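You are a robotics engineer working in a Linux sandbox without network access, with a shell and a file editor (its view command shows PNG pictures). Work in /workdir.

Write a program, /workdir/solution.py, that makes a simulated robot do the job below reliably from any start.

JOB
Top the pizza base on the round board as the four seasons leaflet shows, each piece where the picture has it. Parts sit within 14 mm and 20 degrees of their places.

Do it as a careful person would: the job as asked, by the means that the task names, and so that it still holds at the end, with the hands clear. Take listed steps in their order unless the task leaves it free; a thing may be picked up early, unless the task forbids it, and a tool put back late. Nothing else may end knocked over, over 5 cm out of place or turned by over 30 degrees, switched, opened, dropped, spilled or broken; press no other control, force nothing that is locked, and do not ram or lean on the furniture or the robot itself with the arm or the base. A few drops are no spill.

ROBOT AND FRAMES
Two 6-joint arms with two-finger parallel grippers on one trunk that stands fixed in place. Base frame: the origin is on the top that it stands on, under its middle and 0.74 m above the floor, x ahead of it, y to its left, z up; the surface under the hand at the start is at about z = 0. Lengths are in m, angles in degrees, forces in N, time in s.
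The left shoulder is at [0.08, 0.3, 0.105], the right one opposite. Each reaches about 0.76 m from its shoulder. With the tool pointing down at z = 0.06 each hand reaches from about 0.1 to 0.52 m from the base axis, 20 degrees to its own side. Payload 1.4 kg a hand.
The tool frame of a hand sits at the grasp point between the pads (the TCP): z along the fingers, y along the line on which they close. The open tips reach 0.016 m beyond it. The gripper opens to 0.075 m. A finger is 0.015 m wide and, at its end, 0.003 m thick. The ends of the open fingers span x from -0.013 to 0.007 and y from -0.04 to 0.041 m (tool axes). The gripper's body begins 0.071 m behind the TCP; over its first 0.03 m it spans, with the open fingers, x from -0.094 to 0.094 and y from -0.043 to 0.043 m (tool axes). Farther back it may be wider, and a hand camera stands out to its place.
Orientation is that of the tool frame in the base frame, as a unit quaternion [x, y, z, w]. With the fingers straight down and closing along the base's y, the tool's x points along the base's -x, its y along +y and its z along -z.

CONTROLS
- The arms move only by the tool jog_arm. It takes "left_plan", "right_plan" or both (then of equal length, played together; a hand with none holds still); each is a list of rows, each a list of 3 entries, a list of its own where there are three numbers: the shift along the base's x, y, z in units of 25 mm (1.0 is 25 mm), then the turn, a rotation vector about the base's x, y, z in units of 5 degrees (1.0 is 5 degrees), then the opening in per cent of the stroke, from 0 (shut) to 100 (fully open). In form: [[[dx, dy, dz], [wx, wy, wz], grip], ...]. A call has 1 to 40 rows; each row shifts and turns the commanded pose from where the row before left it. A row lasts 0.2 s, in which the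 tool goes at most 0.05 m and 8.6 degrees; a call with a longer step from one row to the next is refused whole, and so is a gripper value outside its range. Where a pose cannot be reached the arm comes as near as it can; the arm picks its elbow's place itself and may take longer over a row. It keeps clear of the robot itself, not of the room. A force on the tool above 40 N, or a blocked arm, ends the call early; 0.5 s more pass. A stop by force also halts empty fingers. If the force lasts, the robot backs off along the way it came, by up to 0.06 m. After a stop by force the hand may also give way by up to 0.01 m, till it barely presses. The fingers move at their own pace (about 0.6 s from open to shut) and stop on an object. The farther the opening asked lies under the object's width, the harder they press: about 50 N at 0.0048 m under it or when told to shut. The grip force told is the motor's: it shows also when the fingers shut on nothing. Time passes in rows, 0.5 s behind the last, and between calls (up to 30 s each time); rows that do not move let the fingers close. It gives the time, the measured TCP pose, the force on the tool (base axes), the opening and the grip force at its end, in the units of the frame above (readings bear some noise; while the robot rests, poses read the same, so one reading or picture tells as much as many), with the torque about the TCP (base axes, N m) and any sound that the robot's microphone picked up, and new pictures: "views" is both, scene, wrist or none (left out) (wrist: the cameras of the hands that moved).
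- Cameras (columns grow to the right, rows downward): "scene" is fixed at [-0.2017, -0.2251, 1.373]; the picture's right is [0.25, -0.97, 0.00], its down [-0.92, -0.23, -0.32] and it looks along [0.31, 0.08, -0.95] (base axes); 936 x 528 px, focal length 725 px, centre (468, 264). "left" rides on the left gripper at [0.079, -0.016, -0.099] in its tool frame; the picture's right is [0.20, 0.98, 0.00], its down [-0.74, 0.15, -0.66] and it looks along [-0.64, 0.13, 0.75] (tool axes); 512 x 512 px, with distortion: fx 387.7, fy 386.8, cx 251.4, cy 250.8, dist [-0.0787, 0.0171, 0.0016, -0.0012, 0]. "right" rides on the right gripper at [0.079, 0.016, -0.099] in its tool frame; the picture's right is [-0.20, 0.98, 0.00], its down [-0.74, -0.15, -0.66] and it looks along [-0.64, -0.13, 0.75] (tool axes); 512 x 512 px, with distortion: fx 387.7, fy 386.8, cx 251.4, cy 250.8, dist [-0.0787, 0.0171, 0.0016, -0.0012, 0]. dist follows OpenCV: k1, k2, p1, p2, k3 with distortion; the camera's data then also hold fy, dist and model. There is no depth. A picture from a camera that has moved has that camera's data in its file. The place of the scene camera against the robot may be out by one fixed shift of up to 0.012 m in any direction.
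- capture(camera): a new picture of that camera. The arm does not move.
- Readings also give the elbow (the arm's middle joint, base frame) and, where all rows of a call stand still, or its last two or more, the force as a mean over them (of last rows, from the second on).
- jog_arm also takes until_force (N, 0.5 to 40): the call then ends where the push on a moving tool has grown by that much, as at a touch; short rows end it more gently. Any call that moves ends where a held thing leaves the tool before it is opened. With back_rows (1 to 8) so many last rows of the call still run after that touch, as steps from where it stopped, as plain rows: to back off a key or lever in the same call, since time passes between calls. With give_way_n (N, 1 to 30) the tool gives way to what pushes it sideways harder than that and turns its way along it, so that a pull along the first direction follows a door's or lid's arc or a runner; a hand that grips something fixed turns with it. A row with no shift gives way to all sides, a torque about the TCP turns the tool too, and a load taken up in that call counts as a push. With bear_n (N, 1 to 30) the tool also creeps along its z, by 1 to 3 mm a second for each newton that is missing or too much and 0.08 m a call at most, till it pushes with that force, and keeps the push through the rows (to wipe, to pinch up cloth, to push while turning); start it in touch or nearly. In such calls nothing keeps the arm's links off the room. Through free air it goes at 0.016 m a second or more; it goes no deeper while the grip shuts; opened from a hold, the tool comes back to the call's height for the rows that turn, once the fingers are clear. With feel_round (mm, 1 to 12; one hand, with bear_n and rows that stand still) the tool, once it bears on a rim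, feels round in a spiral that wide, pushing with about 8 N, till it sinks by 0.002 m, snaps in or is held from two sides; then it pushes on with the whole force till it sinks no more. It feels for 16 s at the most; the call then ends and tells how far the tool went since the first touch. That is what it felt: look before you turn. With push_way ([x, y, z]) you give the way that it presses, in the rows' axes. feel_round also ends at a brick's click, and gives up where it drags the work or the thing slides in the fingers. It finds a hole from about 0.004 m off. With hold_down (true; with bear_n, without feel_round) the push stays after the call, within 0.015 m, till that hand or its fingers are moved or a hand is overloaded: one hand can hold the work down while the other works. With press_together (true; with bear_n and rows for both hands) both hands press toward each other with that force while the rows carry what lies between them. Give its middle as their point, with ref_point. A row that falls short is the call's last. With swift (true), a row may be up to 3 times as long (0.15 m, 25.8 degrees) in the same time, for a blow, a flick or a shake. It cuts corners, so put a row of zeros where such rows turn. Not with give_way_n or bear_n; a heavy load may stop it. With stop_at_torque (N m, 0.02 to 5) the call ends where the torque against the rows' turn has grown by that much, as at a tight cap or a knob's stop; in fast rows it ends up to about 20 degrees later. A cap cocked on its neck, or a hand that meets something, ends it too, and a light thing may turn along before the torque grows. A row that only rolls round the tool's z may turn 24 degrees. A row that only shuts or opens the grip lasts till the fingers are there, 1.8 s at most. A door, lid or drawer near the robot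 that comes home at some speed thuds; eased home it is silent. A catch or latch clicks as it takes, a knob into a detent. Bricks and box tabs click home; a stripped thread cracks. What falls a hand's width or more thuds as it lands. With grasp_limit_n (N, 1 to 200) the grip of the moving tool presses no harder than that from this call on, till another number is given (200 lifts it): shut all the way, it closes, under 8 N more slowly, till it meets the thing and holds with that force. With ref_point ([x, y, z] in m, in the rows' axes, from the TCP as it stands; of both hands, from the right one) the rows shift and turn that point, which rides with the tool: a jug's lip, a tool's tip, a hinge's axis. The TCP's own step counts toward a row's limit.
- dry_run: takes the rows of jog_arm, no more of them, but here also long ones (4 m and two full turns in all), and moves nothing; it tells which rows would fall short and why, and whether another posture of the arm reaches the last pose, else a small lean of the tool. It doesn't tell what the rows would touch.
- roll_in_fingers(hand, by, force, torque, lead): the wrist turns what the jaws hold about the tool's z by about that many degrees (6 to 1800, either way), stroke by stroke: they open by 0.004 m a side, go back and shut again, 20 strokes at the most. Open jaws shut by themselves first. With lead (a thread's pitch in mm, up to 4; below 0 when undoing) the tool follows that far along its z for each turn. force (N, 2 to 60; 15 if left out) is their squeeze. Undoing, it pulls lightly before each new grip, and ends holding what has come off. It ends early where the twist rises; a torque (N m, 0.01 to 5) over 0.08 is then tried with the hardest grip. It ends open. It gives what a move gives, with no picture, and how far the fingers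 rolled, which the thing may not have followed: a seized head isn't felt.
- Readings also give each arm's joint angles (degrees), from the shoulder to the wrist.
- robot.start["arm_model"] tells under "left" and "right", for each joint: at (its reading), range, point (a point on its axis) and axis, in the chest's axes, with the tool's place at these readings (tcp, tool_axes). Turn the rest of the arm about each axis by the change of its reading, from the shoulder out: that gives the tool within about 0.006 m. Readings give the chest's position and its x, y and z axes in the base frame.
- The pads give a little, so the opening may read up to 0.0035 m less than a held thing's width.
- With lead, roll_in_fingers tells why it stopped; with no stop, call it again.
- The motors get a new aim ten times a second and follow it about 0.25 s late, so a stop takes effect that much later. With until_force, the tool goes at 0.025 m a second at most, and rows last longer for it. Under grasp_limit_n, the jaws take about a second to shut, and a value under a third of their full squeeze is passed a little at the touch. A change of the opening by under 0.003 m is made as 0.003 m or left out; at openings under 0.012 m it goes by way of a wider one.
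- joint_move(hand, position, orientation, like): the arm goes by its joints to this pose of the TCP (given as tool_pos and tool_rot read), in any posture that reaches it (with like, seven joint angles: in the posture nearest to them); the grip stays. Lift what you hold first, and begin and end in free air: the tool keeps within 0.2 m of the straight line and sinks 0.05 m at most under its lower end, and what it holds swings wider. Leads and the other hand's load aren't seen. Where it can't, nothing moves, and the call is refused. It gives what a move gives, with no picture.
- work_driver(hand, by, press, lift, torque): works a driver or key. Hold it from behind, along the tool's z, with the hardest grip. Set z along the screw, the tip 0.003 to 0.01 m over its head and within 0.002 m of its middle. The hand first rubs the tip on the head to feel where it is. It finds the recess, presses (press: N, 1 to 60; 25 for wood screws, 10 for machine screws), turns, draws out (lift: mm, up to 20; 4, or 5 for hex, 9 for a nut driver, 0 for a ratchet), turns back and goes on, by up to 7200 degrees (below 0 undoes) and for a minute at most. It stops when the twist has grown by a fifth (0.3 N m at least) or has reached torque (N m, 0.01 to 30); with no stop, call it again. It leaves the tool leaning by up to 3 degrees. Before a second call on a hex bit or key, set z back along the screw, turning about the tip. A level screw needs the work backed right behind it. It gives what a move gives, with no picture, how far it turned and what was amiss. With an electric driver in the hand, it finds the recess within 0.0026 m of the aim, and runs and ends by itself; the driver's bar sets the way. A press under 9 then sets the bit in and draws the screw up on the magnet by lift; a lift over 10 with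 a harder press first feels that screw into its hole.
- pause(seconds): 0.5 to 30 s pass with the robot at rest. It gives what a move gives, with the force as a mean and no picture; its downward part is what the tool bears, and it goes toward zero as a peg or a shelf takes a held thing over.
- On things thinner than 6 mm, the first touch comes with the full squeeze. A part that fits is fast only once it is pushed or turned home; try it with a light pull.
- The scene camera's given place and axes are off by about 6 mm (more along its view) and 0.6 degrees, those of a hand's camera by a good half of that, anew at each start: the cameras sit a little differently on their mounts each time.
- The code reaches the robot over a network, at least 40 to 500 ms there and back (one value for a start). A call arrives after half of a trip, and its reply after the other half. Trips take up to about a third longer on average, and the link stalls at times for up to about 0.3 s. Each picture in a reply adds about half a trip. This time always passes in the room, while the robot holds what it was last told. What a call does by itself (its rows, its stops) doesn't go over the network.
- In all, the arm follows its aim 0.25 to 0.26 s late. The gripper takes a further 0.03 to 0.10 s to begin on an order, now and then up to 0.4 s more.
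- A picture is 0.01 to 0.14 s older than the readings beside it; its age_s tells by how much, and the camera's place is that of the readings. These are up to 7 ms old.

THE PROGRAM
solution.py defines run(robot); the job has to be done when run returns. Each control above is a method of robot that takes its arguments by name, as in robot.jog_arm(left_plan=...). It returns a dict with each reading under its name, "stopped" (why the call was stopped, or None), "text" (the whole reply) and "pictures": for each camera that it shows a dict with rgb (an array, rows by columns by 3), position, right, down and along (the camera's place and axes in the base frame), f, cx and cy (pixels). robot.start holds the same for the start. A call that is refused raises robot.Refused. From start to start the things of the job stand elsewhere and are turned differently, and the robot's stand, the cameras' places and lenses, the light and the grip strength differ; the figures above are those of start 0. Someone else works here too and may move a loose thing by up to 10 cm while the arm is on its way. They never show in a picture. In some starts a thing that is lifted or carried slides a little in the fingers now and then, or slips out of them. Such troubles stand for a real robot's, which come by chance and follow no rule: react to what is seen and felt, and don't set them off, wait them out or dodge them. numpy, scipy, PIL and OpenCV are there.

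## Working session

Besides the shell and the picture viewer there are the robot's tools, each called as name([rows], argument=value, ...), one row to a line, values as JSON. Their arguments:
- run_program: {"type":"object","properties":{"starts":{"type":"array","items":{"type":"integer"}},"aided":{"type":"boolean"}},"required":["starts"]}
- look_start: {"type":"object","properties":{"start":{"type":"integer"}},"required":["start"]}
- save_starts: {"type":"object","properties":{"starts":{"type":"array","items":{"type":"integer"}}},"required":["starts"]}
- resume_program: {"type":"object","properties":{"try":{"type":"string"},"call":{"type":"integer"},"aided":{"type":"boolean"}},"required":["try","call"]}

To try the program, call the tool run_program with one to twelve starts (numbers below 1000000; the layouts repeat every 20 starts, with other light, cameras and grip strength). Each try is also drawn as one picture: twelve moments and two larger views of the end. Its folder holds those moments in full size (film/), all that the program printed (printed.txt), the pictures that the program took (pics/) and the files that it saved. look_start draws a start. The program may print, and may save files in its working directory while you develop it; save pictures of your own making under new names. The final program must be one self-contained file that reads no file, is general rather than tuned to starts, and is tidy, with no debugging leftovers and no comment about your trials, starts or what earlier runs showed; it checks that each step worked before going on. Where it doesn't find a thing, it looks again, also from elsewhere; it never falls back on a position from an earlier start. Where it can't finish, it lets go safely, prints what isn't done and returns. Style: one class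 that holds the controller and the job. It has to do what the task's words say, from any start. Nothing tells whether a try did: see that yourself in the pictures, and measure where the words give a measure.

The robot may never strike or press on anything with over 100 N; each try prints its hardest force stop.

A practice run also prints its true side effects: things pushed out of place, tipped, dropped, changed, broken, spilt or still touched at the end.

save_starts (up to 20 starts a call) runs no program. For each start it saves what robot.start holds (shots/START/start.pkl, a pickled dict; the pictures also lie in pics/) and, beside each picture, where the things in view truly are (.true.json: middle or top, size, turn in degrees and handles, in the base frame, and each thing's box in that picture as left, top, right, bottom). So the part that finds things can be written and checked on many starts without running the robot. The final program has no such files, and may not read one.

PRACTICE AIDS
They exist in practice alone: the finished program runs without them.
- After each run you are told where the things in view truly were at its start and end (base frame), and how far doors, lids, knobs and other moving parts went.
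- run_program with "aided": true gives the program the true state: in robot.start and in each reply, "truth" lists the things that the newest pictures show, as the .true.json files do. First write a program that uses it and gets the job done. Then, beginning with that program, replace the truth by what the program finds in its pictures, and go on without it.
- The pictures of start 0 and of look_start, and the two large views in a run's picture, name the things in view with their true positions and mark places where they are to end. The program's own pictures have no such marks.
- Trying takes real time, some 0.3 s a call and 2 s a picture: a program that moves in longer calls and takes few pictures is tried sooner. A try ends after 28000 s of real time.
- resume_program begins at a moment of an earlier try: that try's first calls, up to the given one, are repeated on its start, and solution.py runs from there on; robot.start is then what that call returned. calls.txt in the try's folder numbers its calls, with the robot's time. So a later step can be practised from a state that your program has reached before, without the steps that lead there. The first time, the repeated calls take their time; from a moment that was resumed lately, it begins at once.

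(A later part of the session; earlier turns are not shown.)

View /workdir/tmp/leaf0.png

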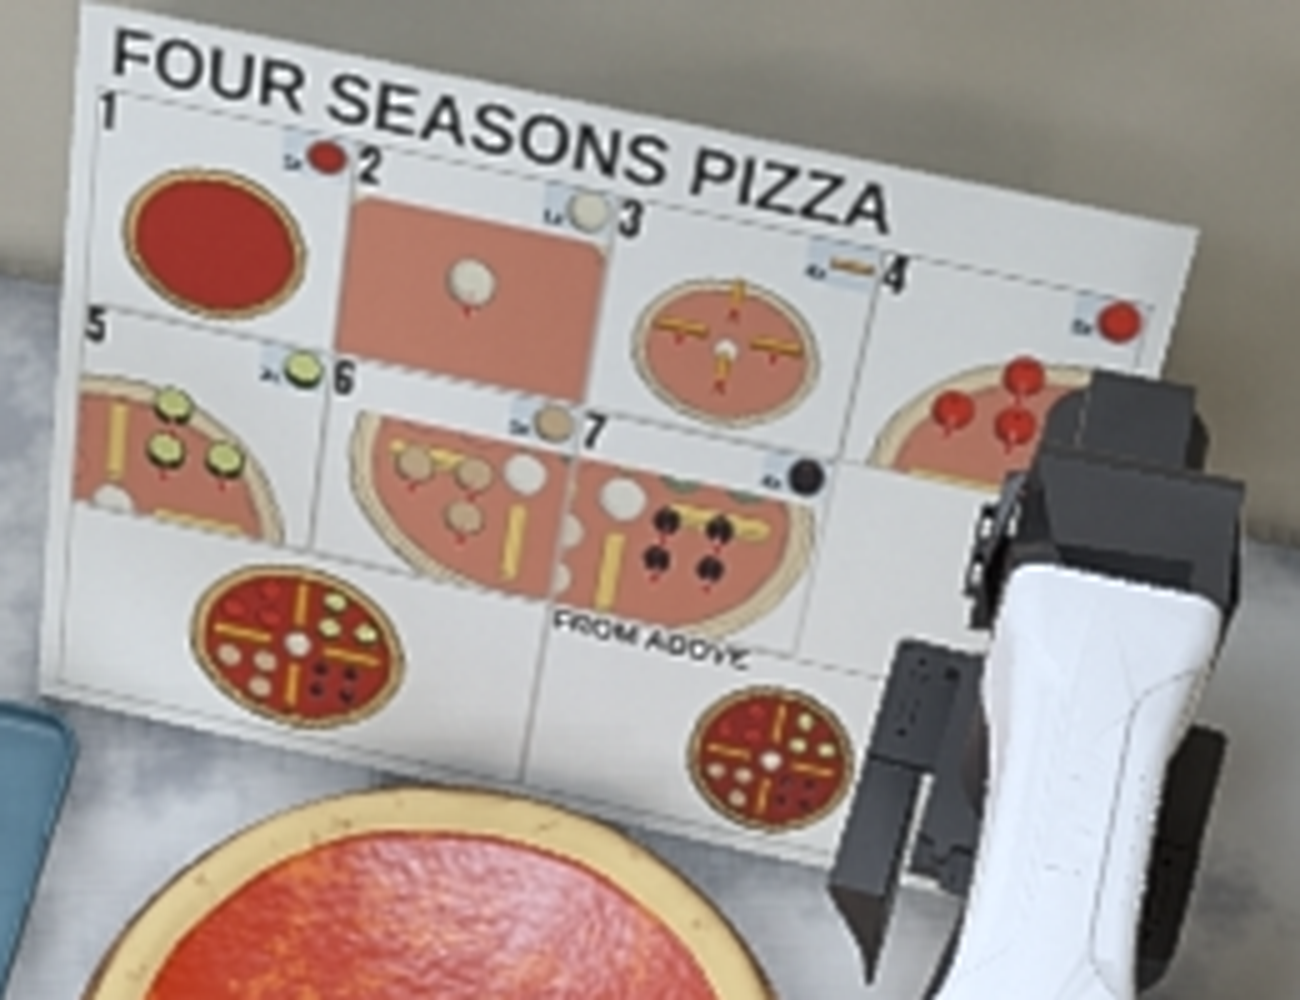

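View /workdir/tmp/m0.png

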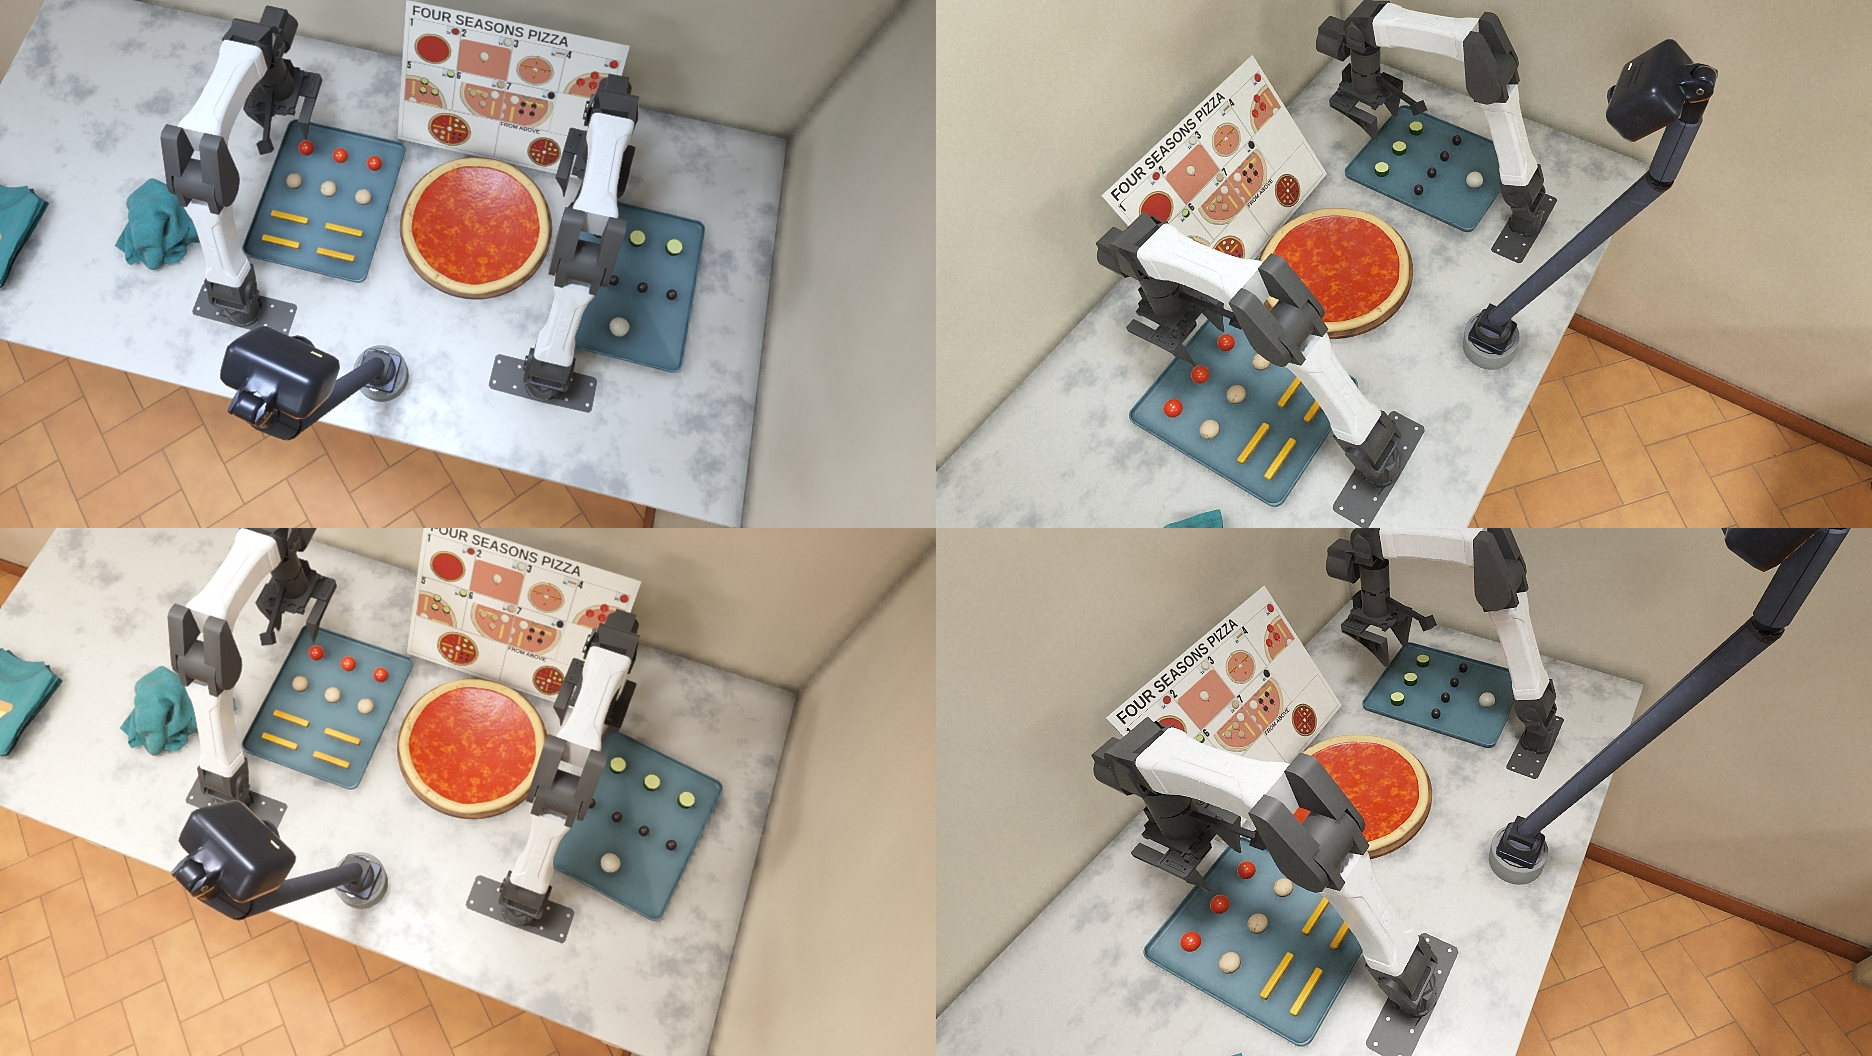

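View /workdir/tmp/m4.png

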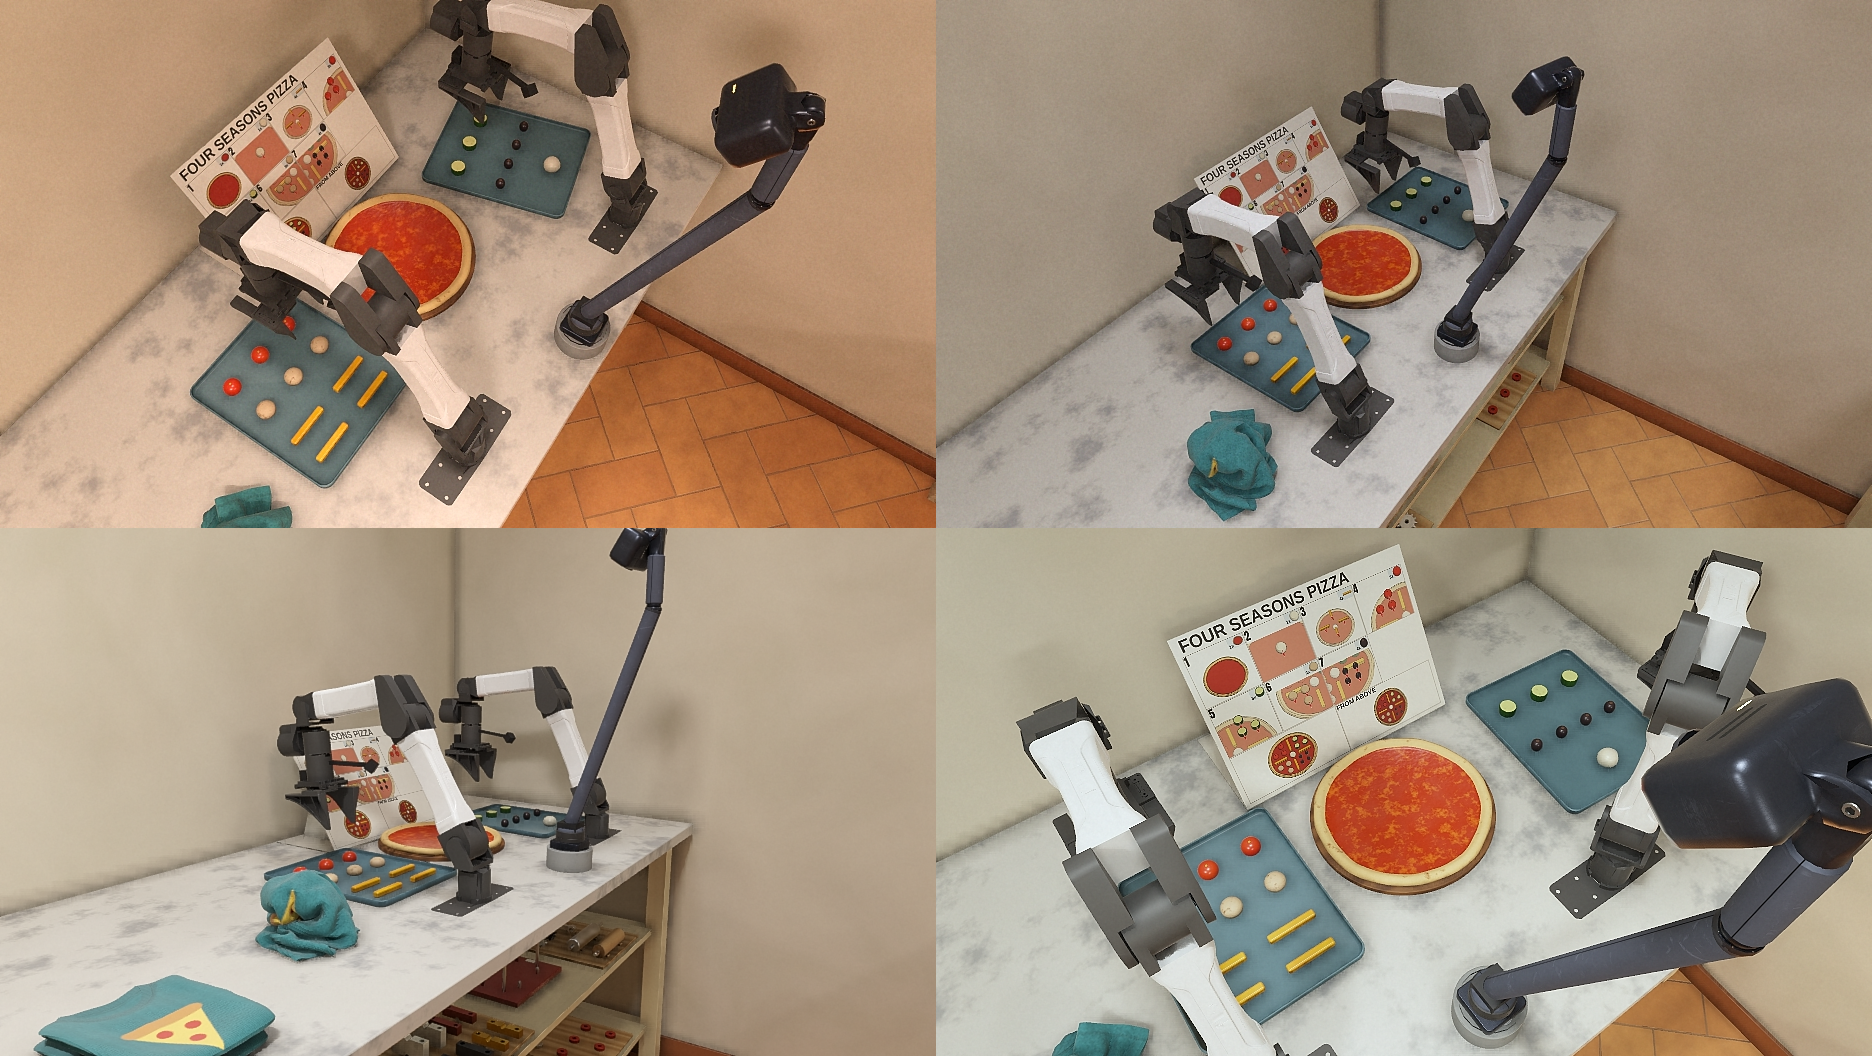

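View /workdir/tmp/m8.png

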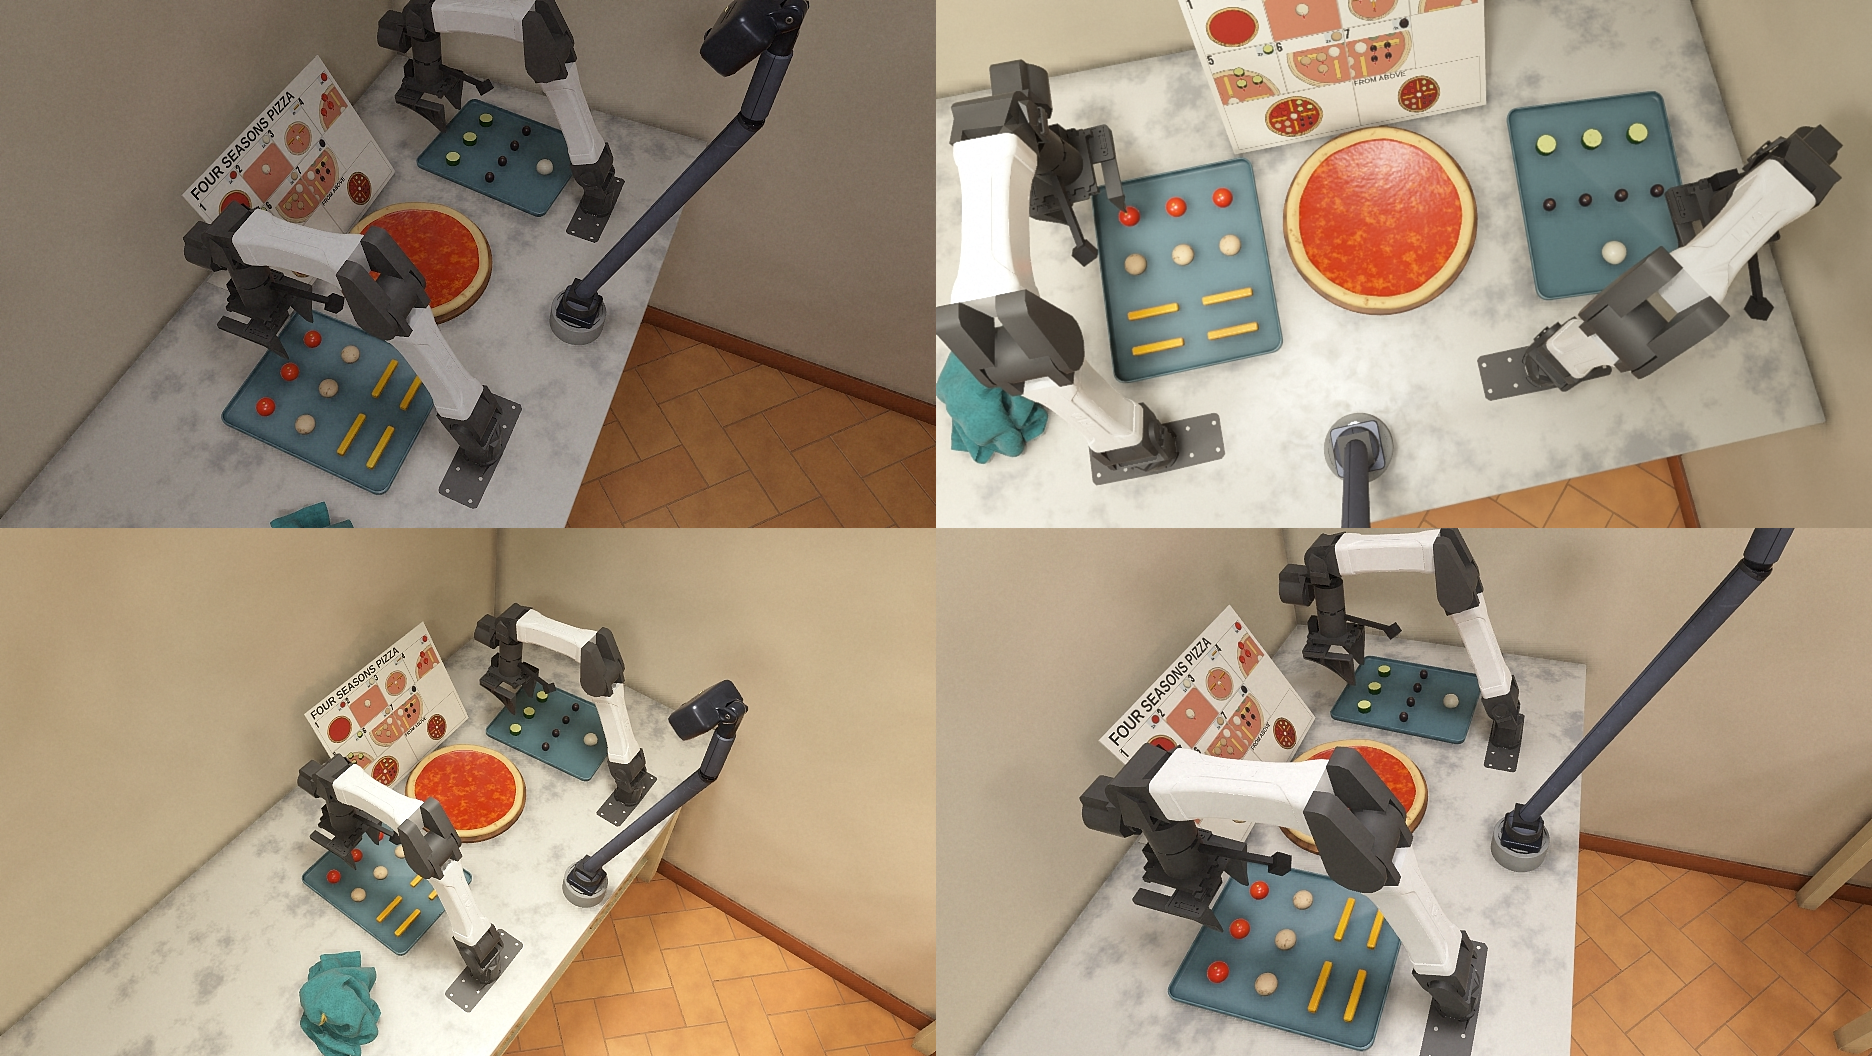

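View /workdir/tmp/m12.png

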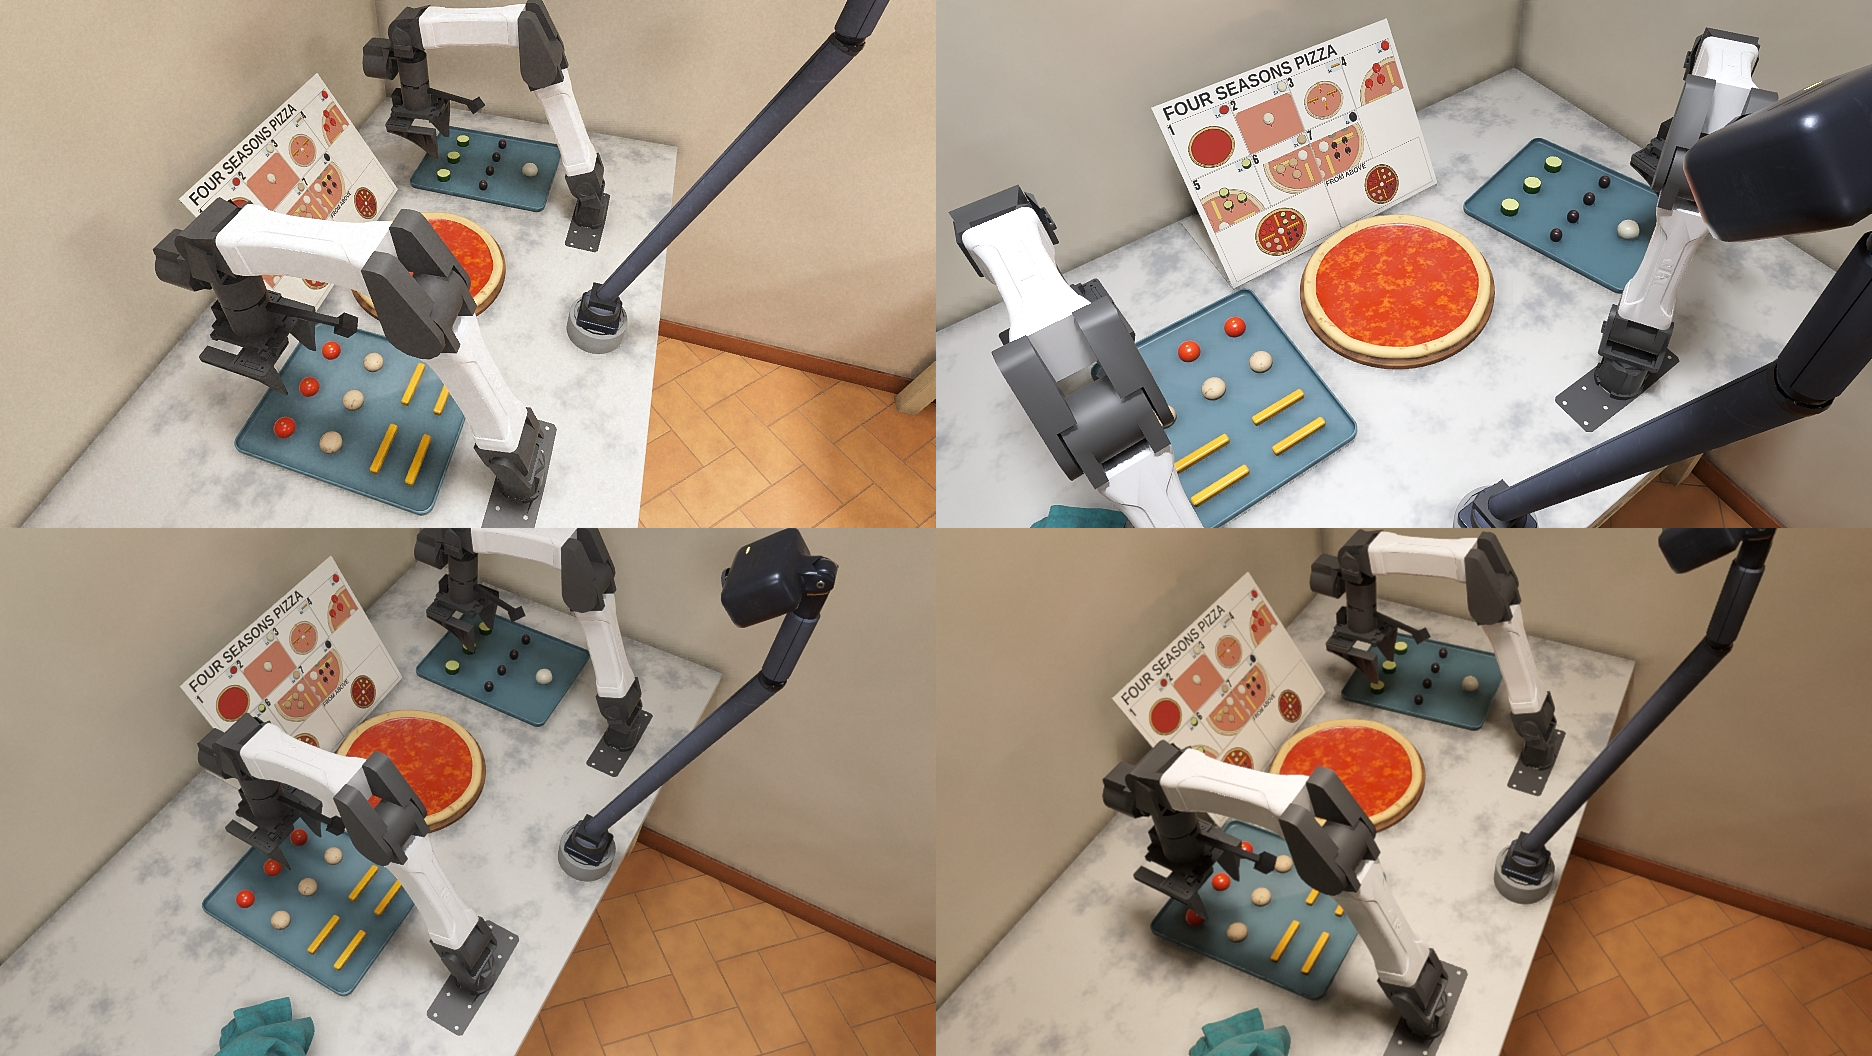

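View /workdir/tmp/m16.png

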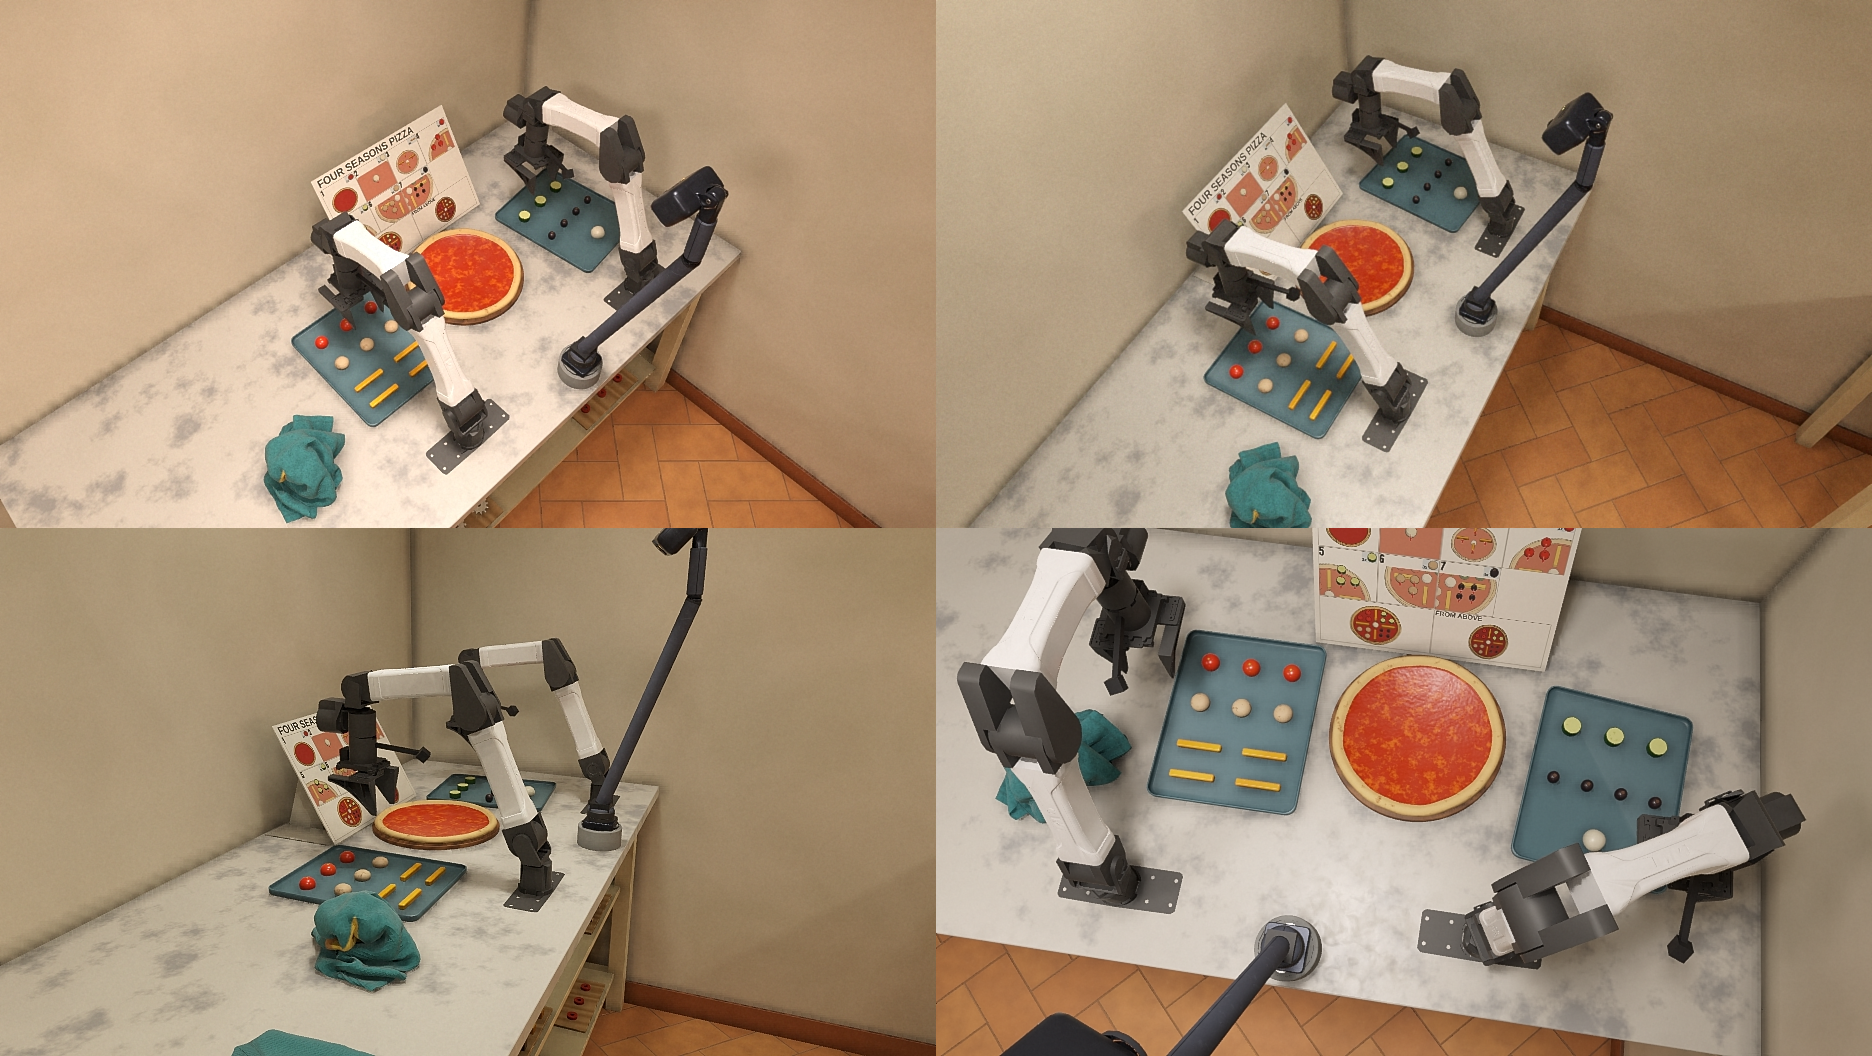

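```bash
cd /workdir; python3 -c "
import json,pickle
import numpy as np
for s in range(20):
    d=pickle.load(open(f'shots/{s}/start.pkl','rb'))
    th={}
    for c in ['scene','left','right']:
        for t in json.load(open(f'shots/{s}/pics/000_{c}.true.json'))['things']:
            th[(t['name'],tuple(t['centre']))]=t
    p=d['pictures']['scene']
    print(s,'cam',p['position'],p['f'],p['rgb'].shape, d['left_tool_pos'],d['right_tool_pos'],d['chest position'], d['pictures']['left']['f'],d['pictures']['right']['f'])
    by={}
    for (n,c),t in th.items(): by.setdefault(n,[]).append((c[0],c[1],t['yaw']))
    for n in sorted(by): print('    ',n,by[n], [t['size'] for k,t in th.items() if k[0]==n][0]) if (s<3 or n in ('mozzarella ball','yellow pepper strip')) else None
"
```

```text
0 cam [-0.2017 -0.2251  1.373 ] 725.3 (528, 936, 3) [0.3972, 0.2975, 0.1326] [0.3984, -0.2976, 0.131] [0.0, 0.0, 0.1049] 387.7 387.7
     black olive [(0.29, -0.392, -91.0), (0.289, -0.45, -91.0)] [0.021, 0.021, 0.021]
     courgette round [(0.39, -0.347, -91.0), (0.389, -0.422, -91.0), (0.388, -0.497, -91.0)] [0.032, 0.032, 0.015]
     mozzarella ball [(0.199, -0.42, -91.0)] [0.036, 0.036, 0.025]
     mushroom cap [(0.345, 0.29, -90.0), (0.345, 0.215, -90.0), (0.345, 0.14, -90.0)] [0.034, 0.034, 0.018]
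     tomato half [(0.425, 0.29, -90.0), (0.425, 0.215, -90.0), (0.425, 0.14, -90.0)] [0.032, 0.032, 0.02]
     yellow pepper strip [(0.21, 0.273, -90.0), (0.21, 0.157, -90.0), (0.265, 0.273, -90.0), (0.265, 0.157, -90.0)] [0.078, 0.013, 0.012]
1 cam [-0.1755  0.6718  1.1867] 725.3 (528, 936, 3) [0.3995, 0.2972, 0.1195] [0.397, -0.2972, 0.1319] [-0.0, -0.0001, 0.105] 387.7 387.7
     black olive [(0.294, -0.262, -91.0), (0.293, -0.32, -91.0)] [0.021, 0.021, 0.021]
     courgette round [(0.394, -0.276, -91.0), (0.392, -0.351, -91.0), (0.391, -0.426, -91.0)] [0.032, 0.032, 0.015]
     mozzarella ball [(0.202, -0.347, -91.0)] [0.036, 0.036, 0.025]
     mushroom cap [(0.345, 0.39, -90.0), (0.345, 0.315, -90.0), (0.345, 0.24, -90.0)] [0.034, 0.034, 0.018]
     tomato half [(0.425, 0.39, -90.0), (0.425, 0.315, -90.0), (0.425, 0.24, -90.0)] [0.032, 0.032, 0.02]
     yellow pepper strip [(0.21, 0.373, -90.0), (0.21, 0.257, -90.0), (0.265, 0.373, -90.0), (0.265, 0.257, -90.0)] [0.078, 0.013, 0.012]
2 cam [-0.2233 -0.3089  1.3739] 725.3 (528, 936, 3) [0.3983, 0.2972, 0.1342] [0.3969, -0.2975, 0.1317] [-0.0001, 0.0001, 0.1051] 387.7 387.7
     black olive [(0.304, -0.361, -99.0), (0.295, -0.419, -99.0)] [0.021, 0.021, 0.021]
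     courgette round [(0.401, -0.389, -99.0), (0.389, -0.463, -99.0), (0.378, -0.537, -99.0)] [0.032, 0.032, 0.015]
     mozzarella ball [(0.202, -0.433, -99.0)] [0.036, 0.036, 0.025]
     mushroom cap [(0.345, 0.29, -90.0), (0.345, 0.215, -90.0), (0.345, 0.14, -90.0)] [0.034, 0.034, 0.018]
     tomato half [(0.425, 0.29, -90.0), (0.425, 0.215, -90.0), (0.425, 0.14, -90.0)] [0.032, 0.032, 0.02]
     yellow pepper strip [(0.21, 0.273, -90.0), (0.21, 0.157, -90.0), (0.265, 0.273, -90.0), (0.265, 0.157, -90.0)] [0.078, 0.013, 0.012]
3 cam [-0.0602  0.5592  0.8561] 542.8 (528, 936, 3) [0.3968, 0.2972, 0.1321] [0.3986, -0.2977, 0.1311] [0.0, -0.0001, 0.1048] 387.7 387.7
     mozzarella ball [(0.2, -0.363, -87.0)] [0.036, 0.036, 0.025]
     yellow pepper strip [(0.21, 0.373, -90.0), (0.21, 0.257, -90.0), (0.265, 0.373, -90.0), (0.265, 0.257, -90.0)] [0.078, 0.013, 0.012]
4 cam [-0.1491  0.6403  1.2292] 725.3 (528, 936, 3) [0.3991, 0.2972, 0.1217] [0.3968, -0.2977, 0.1316] [0.0001, -0.0001, 0.105] 387.7 387.7
     mozzarella ball [(0.25, -0.323, -76.0)] [0.036, 0.036, 0.025]
     yellow pepper strip [(0.256, 0.423, -89.0), (0.258, 0.307, -89.0), (0.311, 0.424, -89.0), (0.313, 0.308, -89.0)] [0.078, 0.013, 0.012]
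5 cam [-0.5204  1.0049  1.1852] 725.3 (528, 936, 3) [0.3976, 0.2973, 0.1377] [0.3974, -0.2972, 0.1297] [0.0002, -0.0002, 0.1051] 387.7 387.7
     mozzarella ball [(0.214, -0.426, -92.0)] [0.036, 0.036, 0.025]
     yellow pepper strip [(0.21, 0.273, -90.0), (0.21, 0.157, -90.0), (0.265, 0.273, -90.0)] [0.078, 0.013, 0.012]
6 cam [-0.6195  1.4128  0.4377] 725.3 (528, 936, 3) [0.3994, 0.2971, 0.1107] [0.3988, -0.2974, 0.1308] [0.0, -0.0, 0.1051] 387.7 387.7
     mozzarella ball [(0.205, -0.326, -93.0)] [0.036, 0.036, 0.025]
     yellow pepper strip [(0.21, 0.373, -90.0), (0.21, 0.257, -90.0), (0.265, 0.373, -90.0), (0.265, 0.257, -90.0)] [0.078, 0.013, 0.012]
7 cam [-0.1791  0.2728  0.9331] 677.2 (528, 936, 3) [0.3981, 0.2976, 0.135] [0.1593, -0.5394, 0.1321] [-0.0001, -0.0001, 0.105] 387.7 387.7
     mozzarella ball [(0.219, -0.457, -93.0)] [0.036, 0.036, 0.025]
     yellow pepper strip [(0.21, 0.273, -90.0), (0.21, 0.157, -90.0), (0.265, 0.273, -90.0), (0.265, 0.157, -90.0)] [0.078, 0.013, 0.012]
8 cam [-0.1347  0.7647  1.1363] 725.3 (528, 936, 3) [0.3992, 0.2972, 0.1217] [0.3988, -0.2978, 0.1311] [-0.0001, -0.0, 0.1051] 387.7 387.7
     mozzarella ball [(0.197, -0.349, -96.0)] [0.036, 0.036, 0.025]
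     yellow pepper strip [(0.21, 0.373, -90.0), (0.21, 0.257, -90.0), (0.265, 0.373, -90.0), (0.265, 0.257, -90.0)] [0.078, 0.013, 0.012]
9 cam [ 0.0352 -0.0826  1.101 ] 713.8 (528, 936, 3) [0.3968, 0.2971, 0.1323] [0.1582, -0.5395, 0.1311] [-0.0, -0.0, 0.1048] 387.7 387.7
     mozzarella ball [(0.208, -0.447, -94.0)] [0.036, 0.036, 0.025]
     yellow pepper strip [(0.21, 0.273, -90.0), (0.21, 0.157, -90.0), (0.265, 0.273, -90.0), (0.265, 0.157, -90.0)] [0.078, 0.013, 0.012]
10 cam [-0.3084  0.8433  1.4747] 725.3 (528, 936, 3) [0.3985, 0.2973, 0.1335] [0.3992, -0.2973, 0.1307] [0.0001, 0.0, 0.1048] 387.7 387.7
     mozzarella ball [(0.232, -0.393, -84.0)] [0.036, 0.036, 0.025]
     yellow pepper strip [(0.26, 0.323, -90.0), (0.26, 0.207, -90.0), (0.315, 0.323, -90.0), (0.315, 0.207, -90.0)] [0.078, 0.013, 0.012]
11 cam [0.0652 0.6323 0.7928] 533.4 (528, 936, 3) [0.3974, 0.2973, 0.132] [0.3985, -0.2975, 0.1308] [-0.0001, -0.0001, 0.105] 387.7 387.7
     mozzarella ball [(0.201, -0.386, -92.0)] [0.036, 0.036, 0.025]
     yellow pepper strip [(0.206, 0.336, -90.0), (0.206, 0.22, -90.0), (0.261, 0.336, -90.0), (0.261, 0.22, -90.0)] [0.078, 0.013, 0.012]
12 cam [0.0282 0.624  0.774 ] 538.7 (528, 936, 3) [0.3983, 0.297, 0.132] [0.3989, -0.2972, 0.1309] [-0.0003, 0.0001, 0.1051] 387.7 387.7
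     mozzarella ball [(0.22, -0.412, -89.0)] [0.036, 0.036, 0.025]
     yellow pepper strip [(0.21, 0.323, -90.0), (0.21, 0.207, -90.0), (0.265, 0.323, -90.0), (0.265, 0.207, -90.0)] [0.078, 0.013, 0.012]
13 cam [-0.1978  0.2965  0.8542] 702.1 (528, 936, 3) [0.3994, 0.2975, 0.1316] [0.1581, -0.5397, 0.1313] [-0.0001, 0.0001, 0.1051] 387.7 387.7
     mozzarella ball [(0.246, -0.534, -76.0)] [0.036, 0.036, 0.025]
     yellow pepper strip [(0.259, 0.231, -91.0), (0.257, 0.115, -91.0), (0.314, 0.231, -91.0), (0.312, 0.115, -91.0)] [0.078, 0.013, 0.012]
14 cam [-0.152   0.7096  1.1493] 725.3 (528, 936, 3) [0.3995, 0.2969, 0.117] [0.3982, -0.2975, 0.1309] [0.0001, 0.0001, 0.1047] 387.7 387.7
     mozzarella ball [(0.274, -0.365, -89.0)] [0.036, 0.036, 0.025]
     yellow pepper strip [(0.26, 0.373, -90.0), (0.26, 0.257, -90.0), (0.315, 0.373, -90.0), (0.315, 0.257, -90.0)] [0.078, 0.013, 0.012]
15 cam [-0.103   0.7584  1.0312] 725.3 (528, 936, 3) [0.3978, 0.2976, 0.1319] [0.3983, -0.2974, 0.131] [-0.0001, -0.0001, 0.1049] 387.7 387.7
     mozzarella ball [(0.259, -0.449, -86.0)] [0.036, 0.036, 0.025]
     yellow pepper strip [(0.26, 0.273, -90.0), (0.26, 0.157, -90.0), (0.315, 0.273, -90.0), (0.315, 0.157, -90.0)] [0.078, 0.013, 0.012]
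16 cam [-0.4604  0.7998  1.4577] 725.3 (528, 936, 3) [0.3999, 0.2973, 0.1069] [0.3978, -0.2974, 0.1311] [0.0002, 0.0, 0.1051] 387.7 387.7
     mozzarella ball [(0.242, -0.358, -83.0)] [0.036, 0.036, 0.025]
     yellow pepper strip [(0.258, 0.374, -90.0), (0.258, 0.258, -90.0), (0.313, 0.374, -90.0), (0.313, 0.258, -90.0)] [0.078, 0.013, 0.012]
17 cam [-0.2791  0.9482  1.4697] 725.3 (528, 936, 3) [0.3988, 0.2973, 0.129] [0.3994, -0.2974, 0.1306] [-0.0, 0.0001, 0.105] 387.7 387.7
     mozzarella ball [(0.203, -0.354, -95.0)] [0.036, 0.036, 0.025]
     yellow pepper strip [(0.21, 0.373, -90.0), (0.21, 0.257, -90.0), (0.265, 0.373, -90.0), (0.265, 0.257, -90.0)] [0.078, 0.013, 0.012]
18 cam [-0.3128  1.58    0.5884] 725.3 (528, 936, 3) [0.3984, 0.2977, 0.1348] [0.3983, -0.2972, 0.1308] [0.0001, -0.0002, 0.105] 387.7 387.7
     mozzarella ball [(0.261, -0.285, -84.0)] [0.036, 0.036, 0.025]
     yellow pepper strip [(0.257, 0.457, -89.0), (0.258, 0.341, -89.0), (0.312, 0.457, -89.0), (0.313, 0.341, -89.0)] [0.078, 0.013, 0.012]
19 cam [-0.0149 -0.1998  1.0771] 649.1 (528, 936, 3) [0.399, 0.2973, 0.1192] [0.1587, -0.5395, 0.1312] [0.0, 0.0002, 0.105] 387.7 387.7
     mozzarella ball [(0.245, -0.466, -97.0)] [0.036, 0.036, 0.025]
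     yellow pepper strip [(0.26, 0.223, -90.0), (0.26, 0.107, -90.0), (0.315, 0.223, -90.0), (0.315, 0.107, -90.0)] [0.078, 0.013, 0.012]
```

look_start(start=9)

```text
t: 0.0
left_tool_pos: [0.3968, 0.2971, 0.1323]
left_tool_rot: [-0.002, 1.0, -0.003, -0.003]
left_force: [-1.2, -0.6, 0.4]
left_torque: [-0.01, 0.01, 0.0]
left_finger_gap: 0.0749
left_gripper_force: 0.1
left_joint angles: [0.3, 24.9, 0.0, 72.5, 82.9, 89.7, 0.5]
left_elbow: [0.1909, 0.299, 0.344]
right_tool_pos: [0.1582, -0.5395, 0.1311]
right_tool_rot: [0.003, 1.0, -0.004, -0.003]
right_force: [0.1, -1.2, -0.7]
right_torque: [-0.03, 0.01, -0.01]
right_finger_gap: 0.0749
right_gripper_force: 0.1
right_joint angles: [-59.0, 1.3, 0.0, 102.0, 76.6, 90.6, -58.7]
right_elbow: [0.0729, -0.322, 0.369]
chest position: [-0.0, -0.0, 0.1048]
chest axes: [[1.0, 0.0, 0.0], [0.0, 1.0, 0.0], [0.0, 0.0, 1.0]]
pictures: runs/002_start9/pics/000_scene.png, runs/002_start9/pics/000_right.png, runs/002_start9/pics/000_left.png
```

look_start(start=13)

```text
t: 0.0
left_tool_pos: [0.3994, 0.2975, 0.1316]
left_tool_rot: [-0.002, 1.0, -0.003, 0.003]
left_force: [-0.3, -0.2, 0.3]
left_torque: [-0.01, -0.05, -0.03]
left_finger_gap: 0.075
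left_gripper_force: 0.0
left_joint angles: [0.2, 24.9, 0.0, 72.5, 82.3, 89.7, 0.4]
left_elbow: [0.1912, 0.2988, 0.3443]
right_tool_pos: [0.1581, -0.5397, 0.1313]
right_tool_rot: [0.003, 1.0, -0.004, -0.003]
right_force: [0.2, 0.4, -0.5]
right_torque: [0.0, -0.04, -0.01]
right_finger_gap: 0.075
right_gripper_force: 0.0
right_joint angles: [-59.0, 1.2, 0.0, 102.0, 76.5, 90.5, -58.7]
right_elbow: [0.0731, -0.3219, 0.3688]
chest position: [-0.0001, 0.0001, 0.1051]
chest axes: [[1.0, 0.0, 0.0], [0.0, 1.0, 0.0], [0.0, 0.0, 1.0]]
pictures: runs/003_start13/pics/000_scene.png, runs/003_start13/pics/000_right.png, runs/003_start13/pics/000_left.png
```

View /workdir/runs/002_start9/pics/000_scene.png

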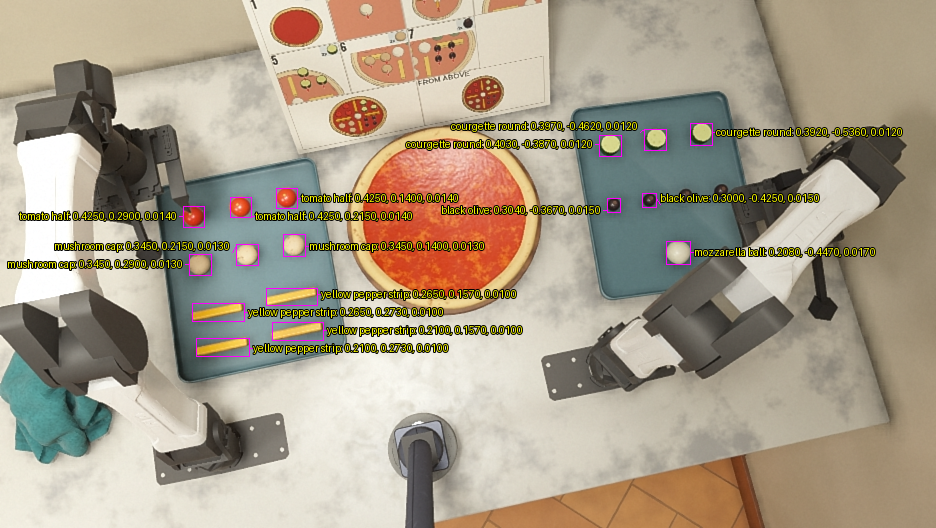

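```bash
cd /workdir; python3 -c "
from PIL import Image
im=Image.open('shots/13/pics/000_scene.png').crop((200,0,520,300)).resize((1280,1200),Image.LANCZOS); im.save('tmp/leaf13.png')
M=Image.new('RGB',(256*8,256*5))
for s in range(20):
    for j,c in enumerate(['left','right']):
        M.paste(Image.open(f'shots/{s}/pics/000_{c}.png').resize((256,256),Image.LANCZOS),(((s%4)*2+j)*256,(s//4)*256))
M.save('tmp/w.png')
"; ls -R runs
```

```text
runs:
002_start9
003_start13

runs/002_start9:
pics

runs/002_start9/pics:
000_left.json
000_left.png
000_right.json
000_right.png
000_scene.json
000_scene.png

runs/003_start13:
pics

runs/003_start13/pics:
000_left.json
000_left.png
000_right.json
000_right.png
000_scene.json
000_scene.png
```

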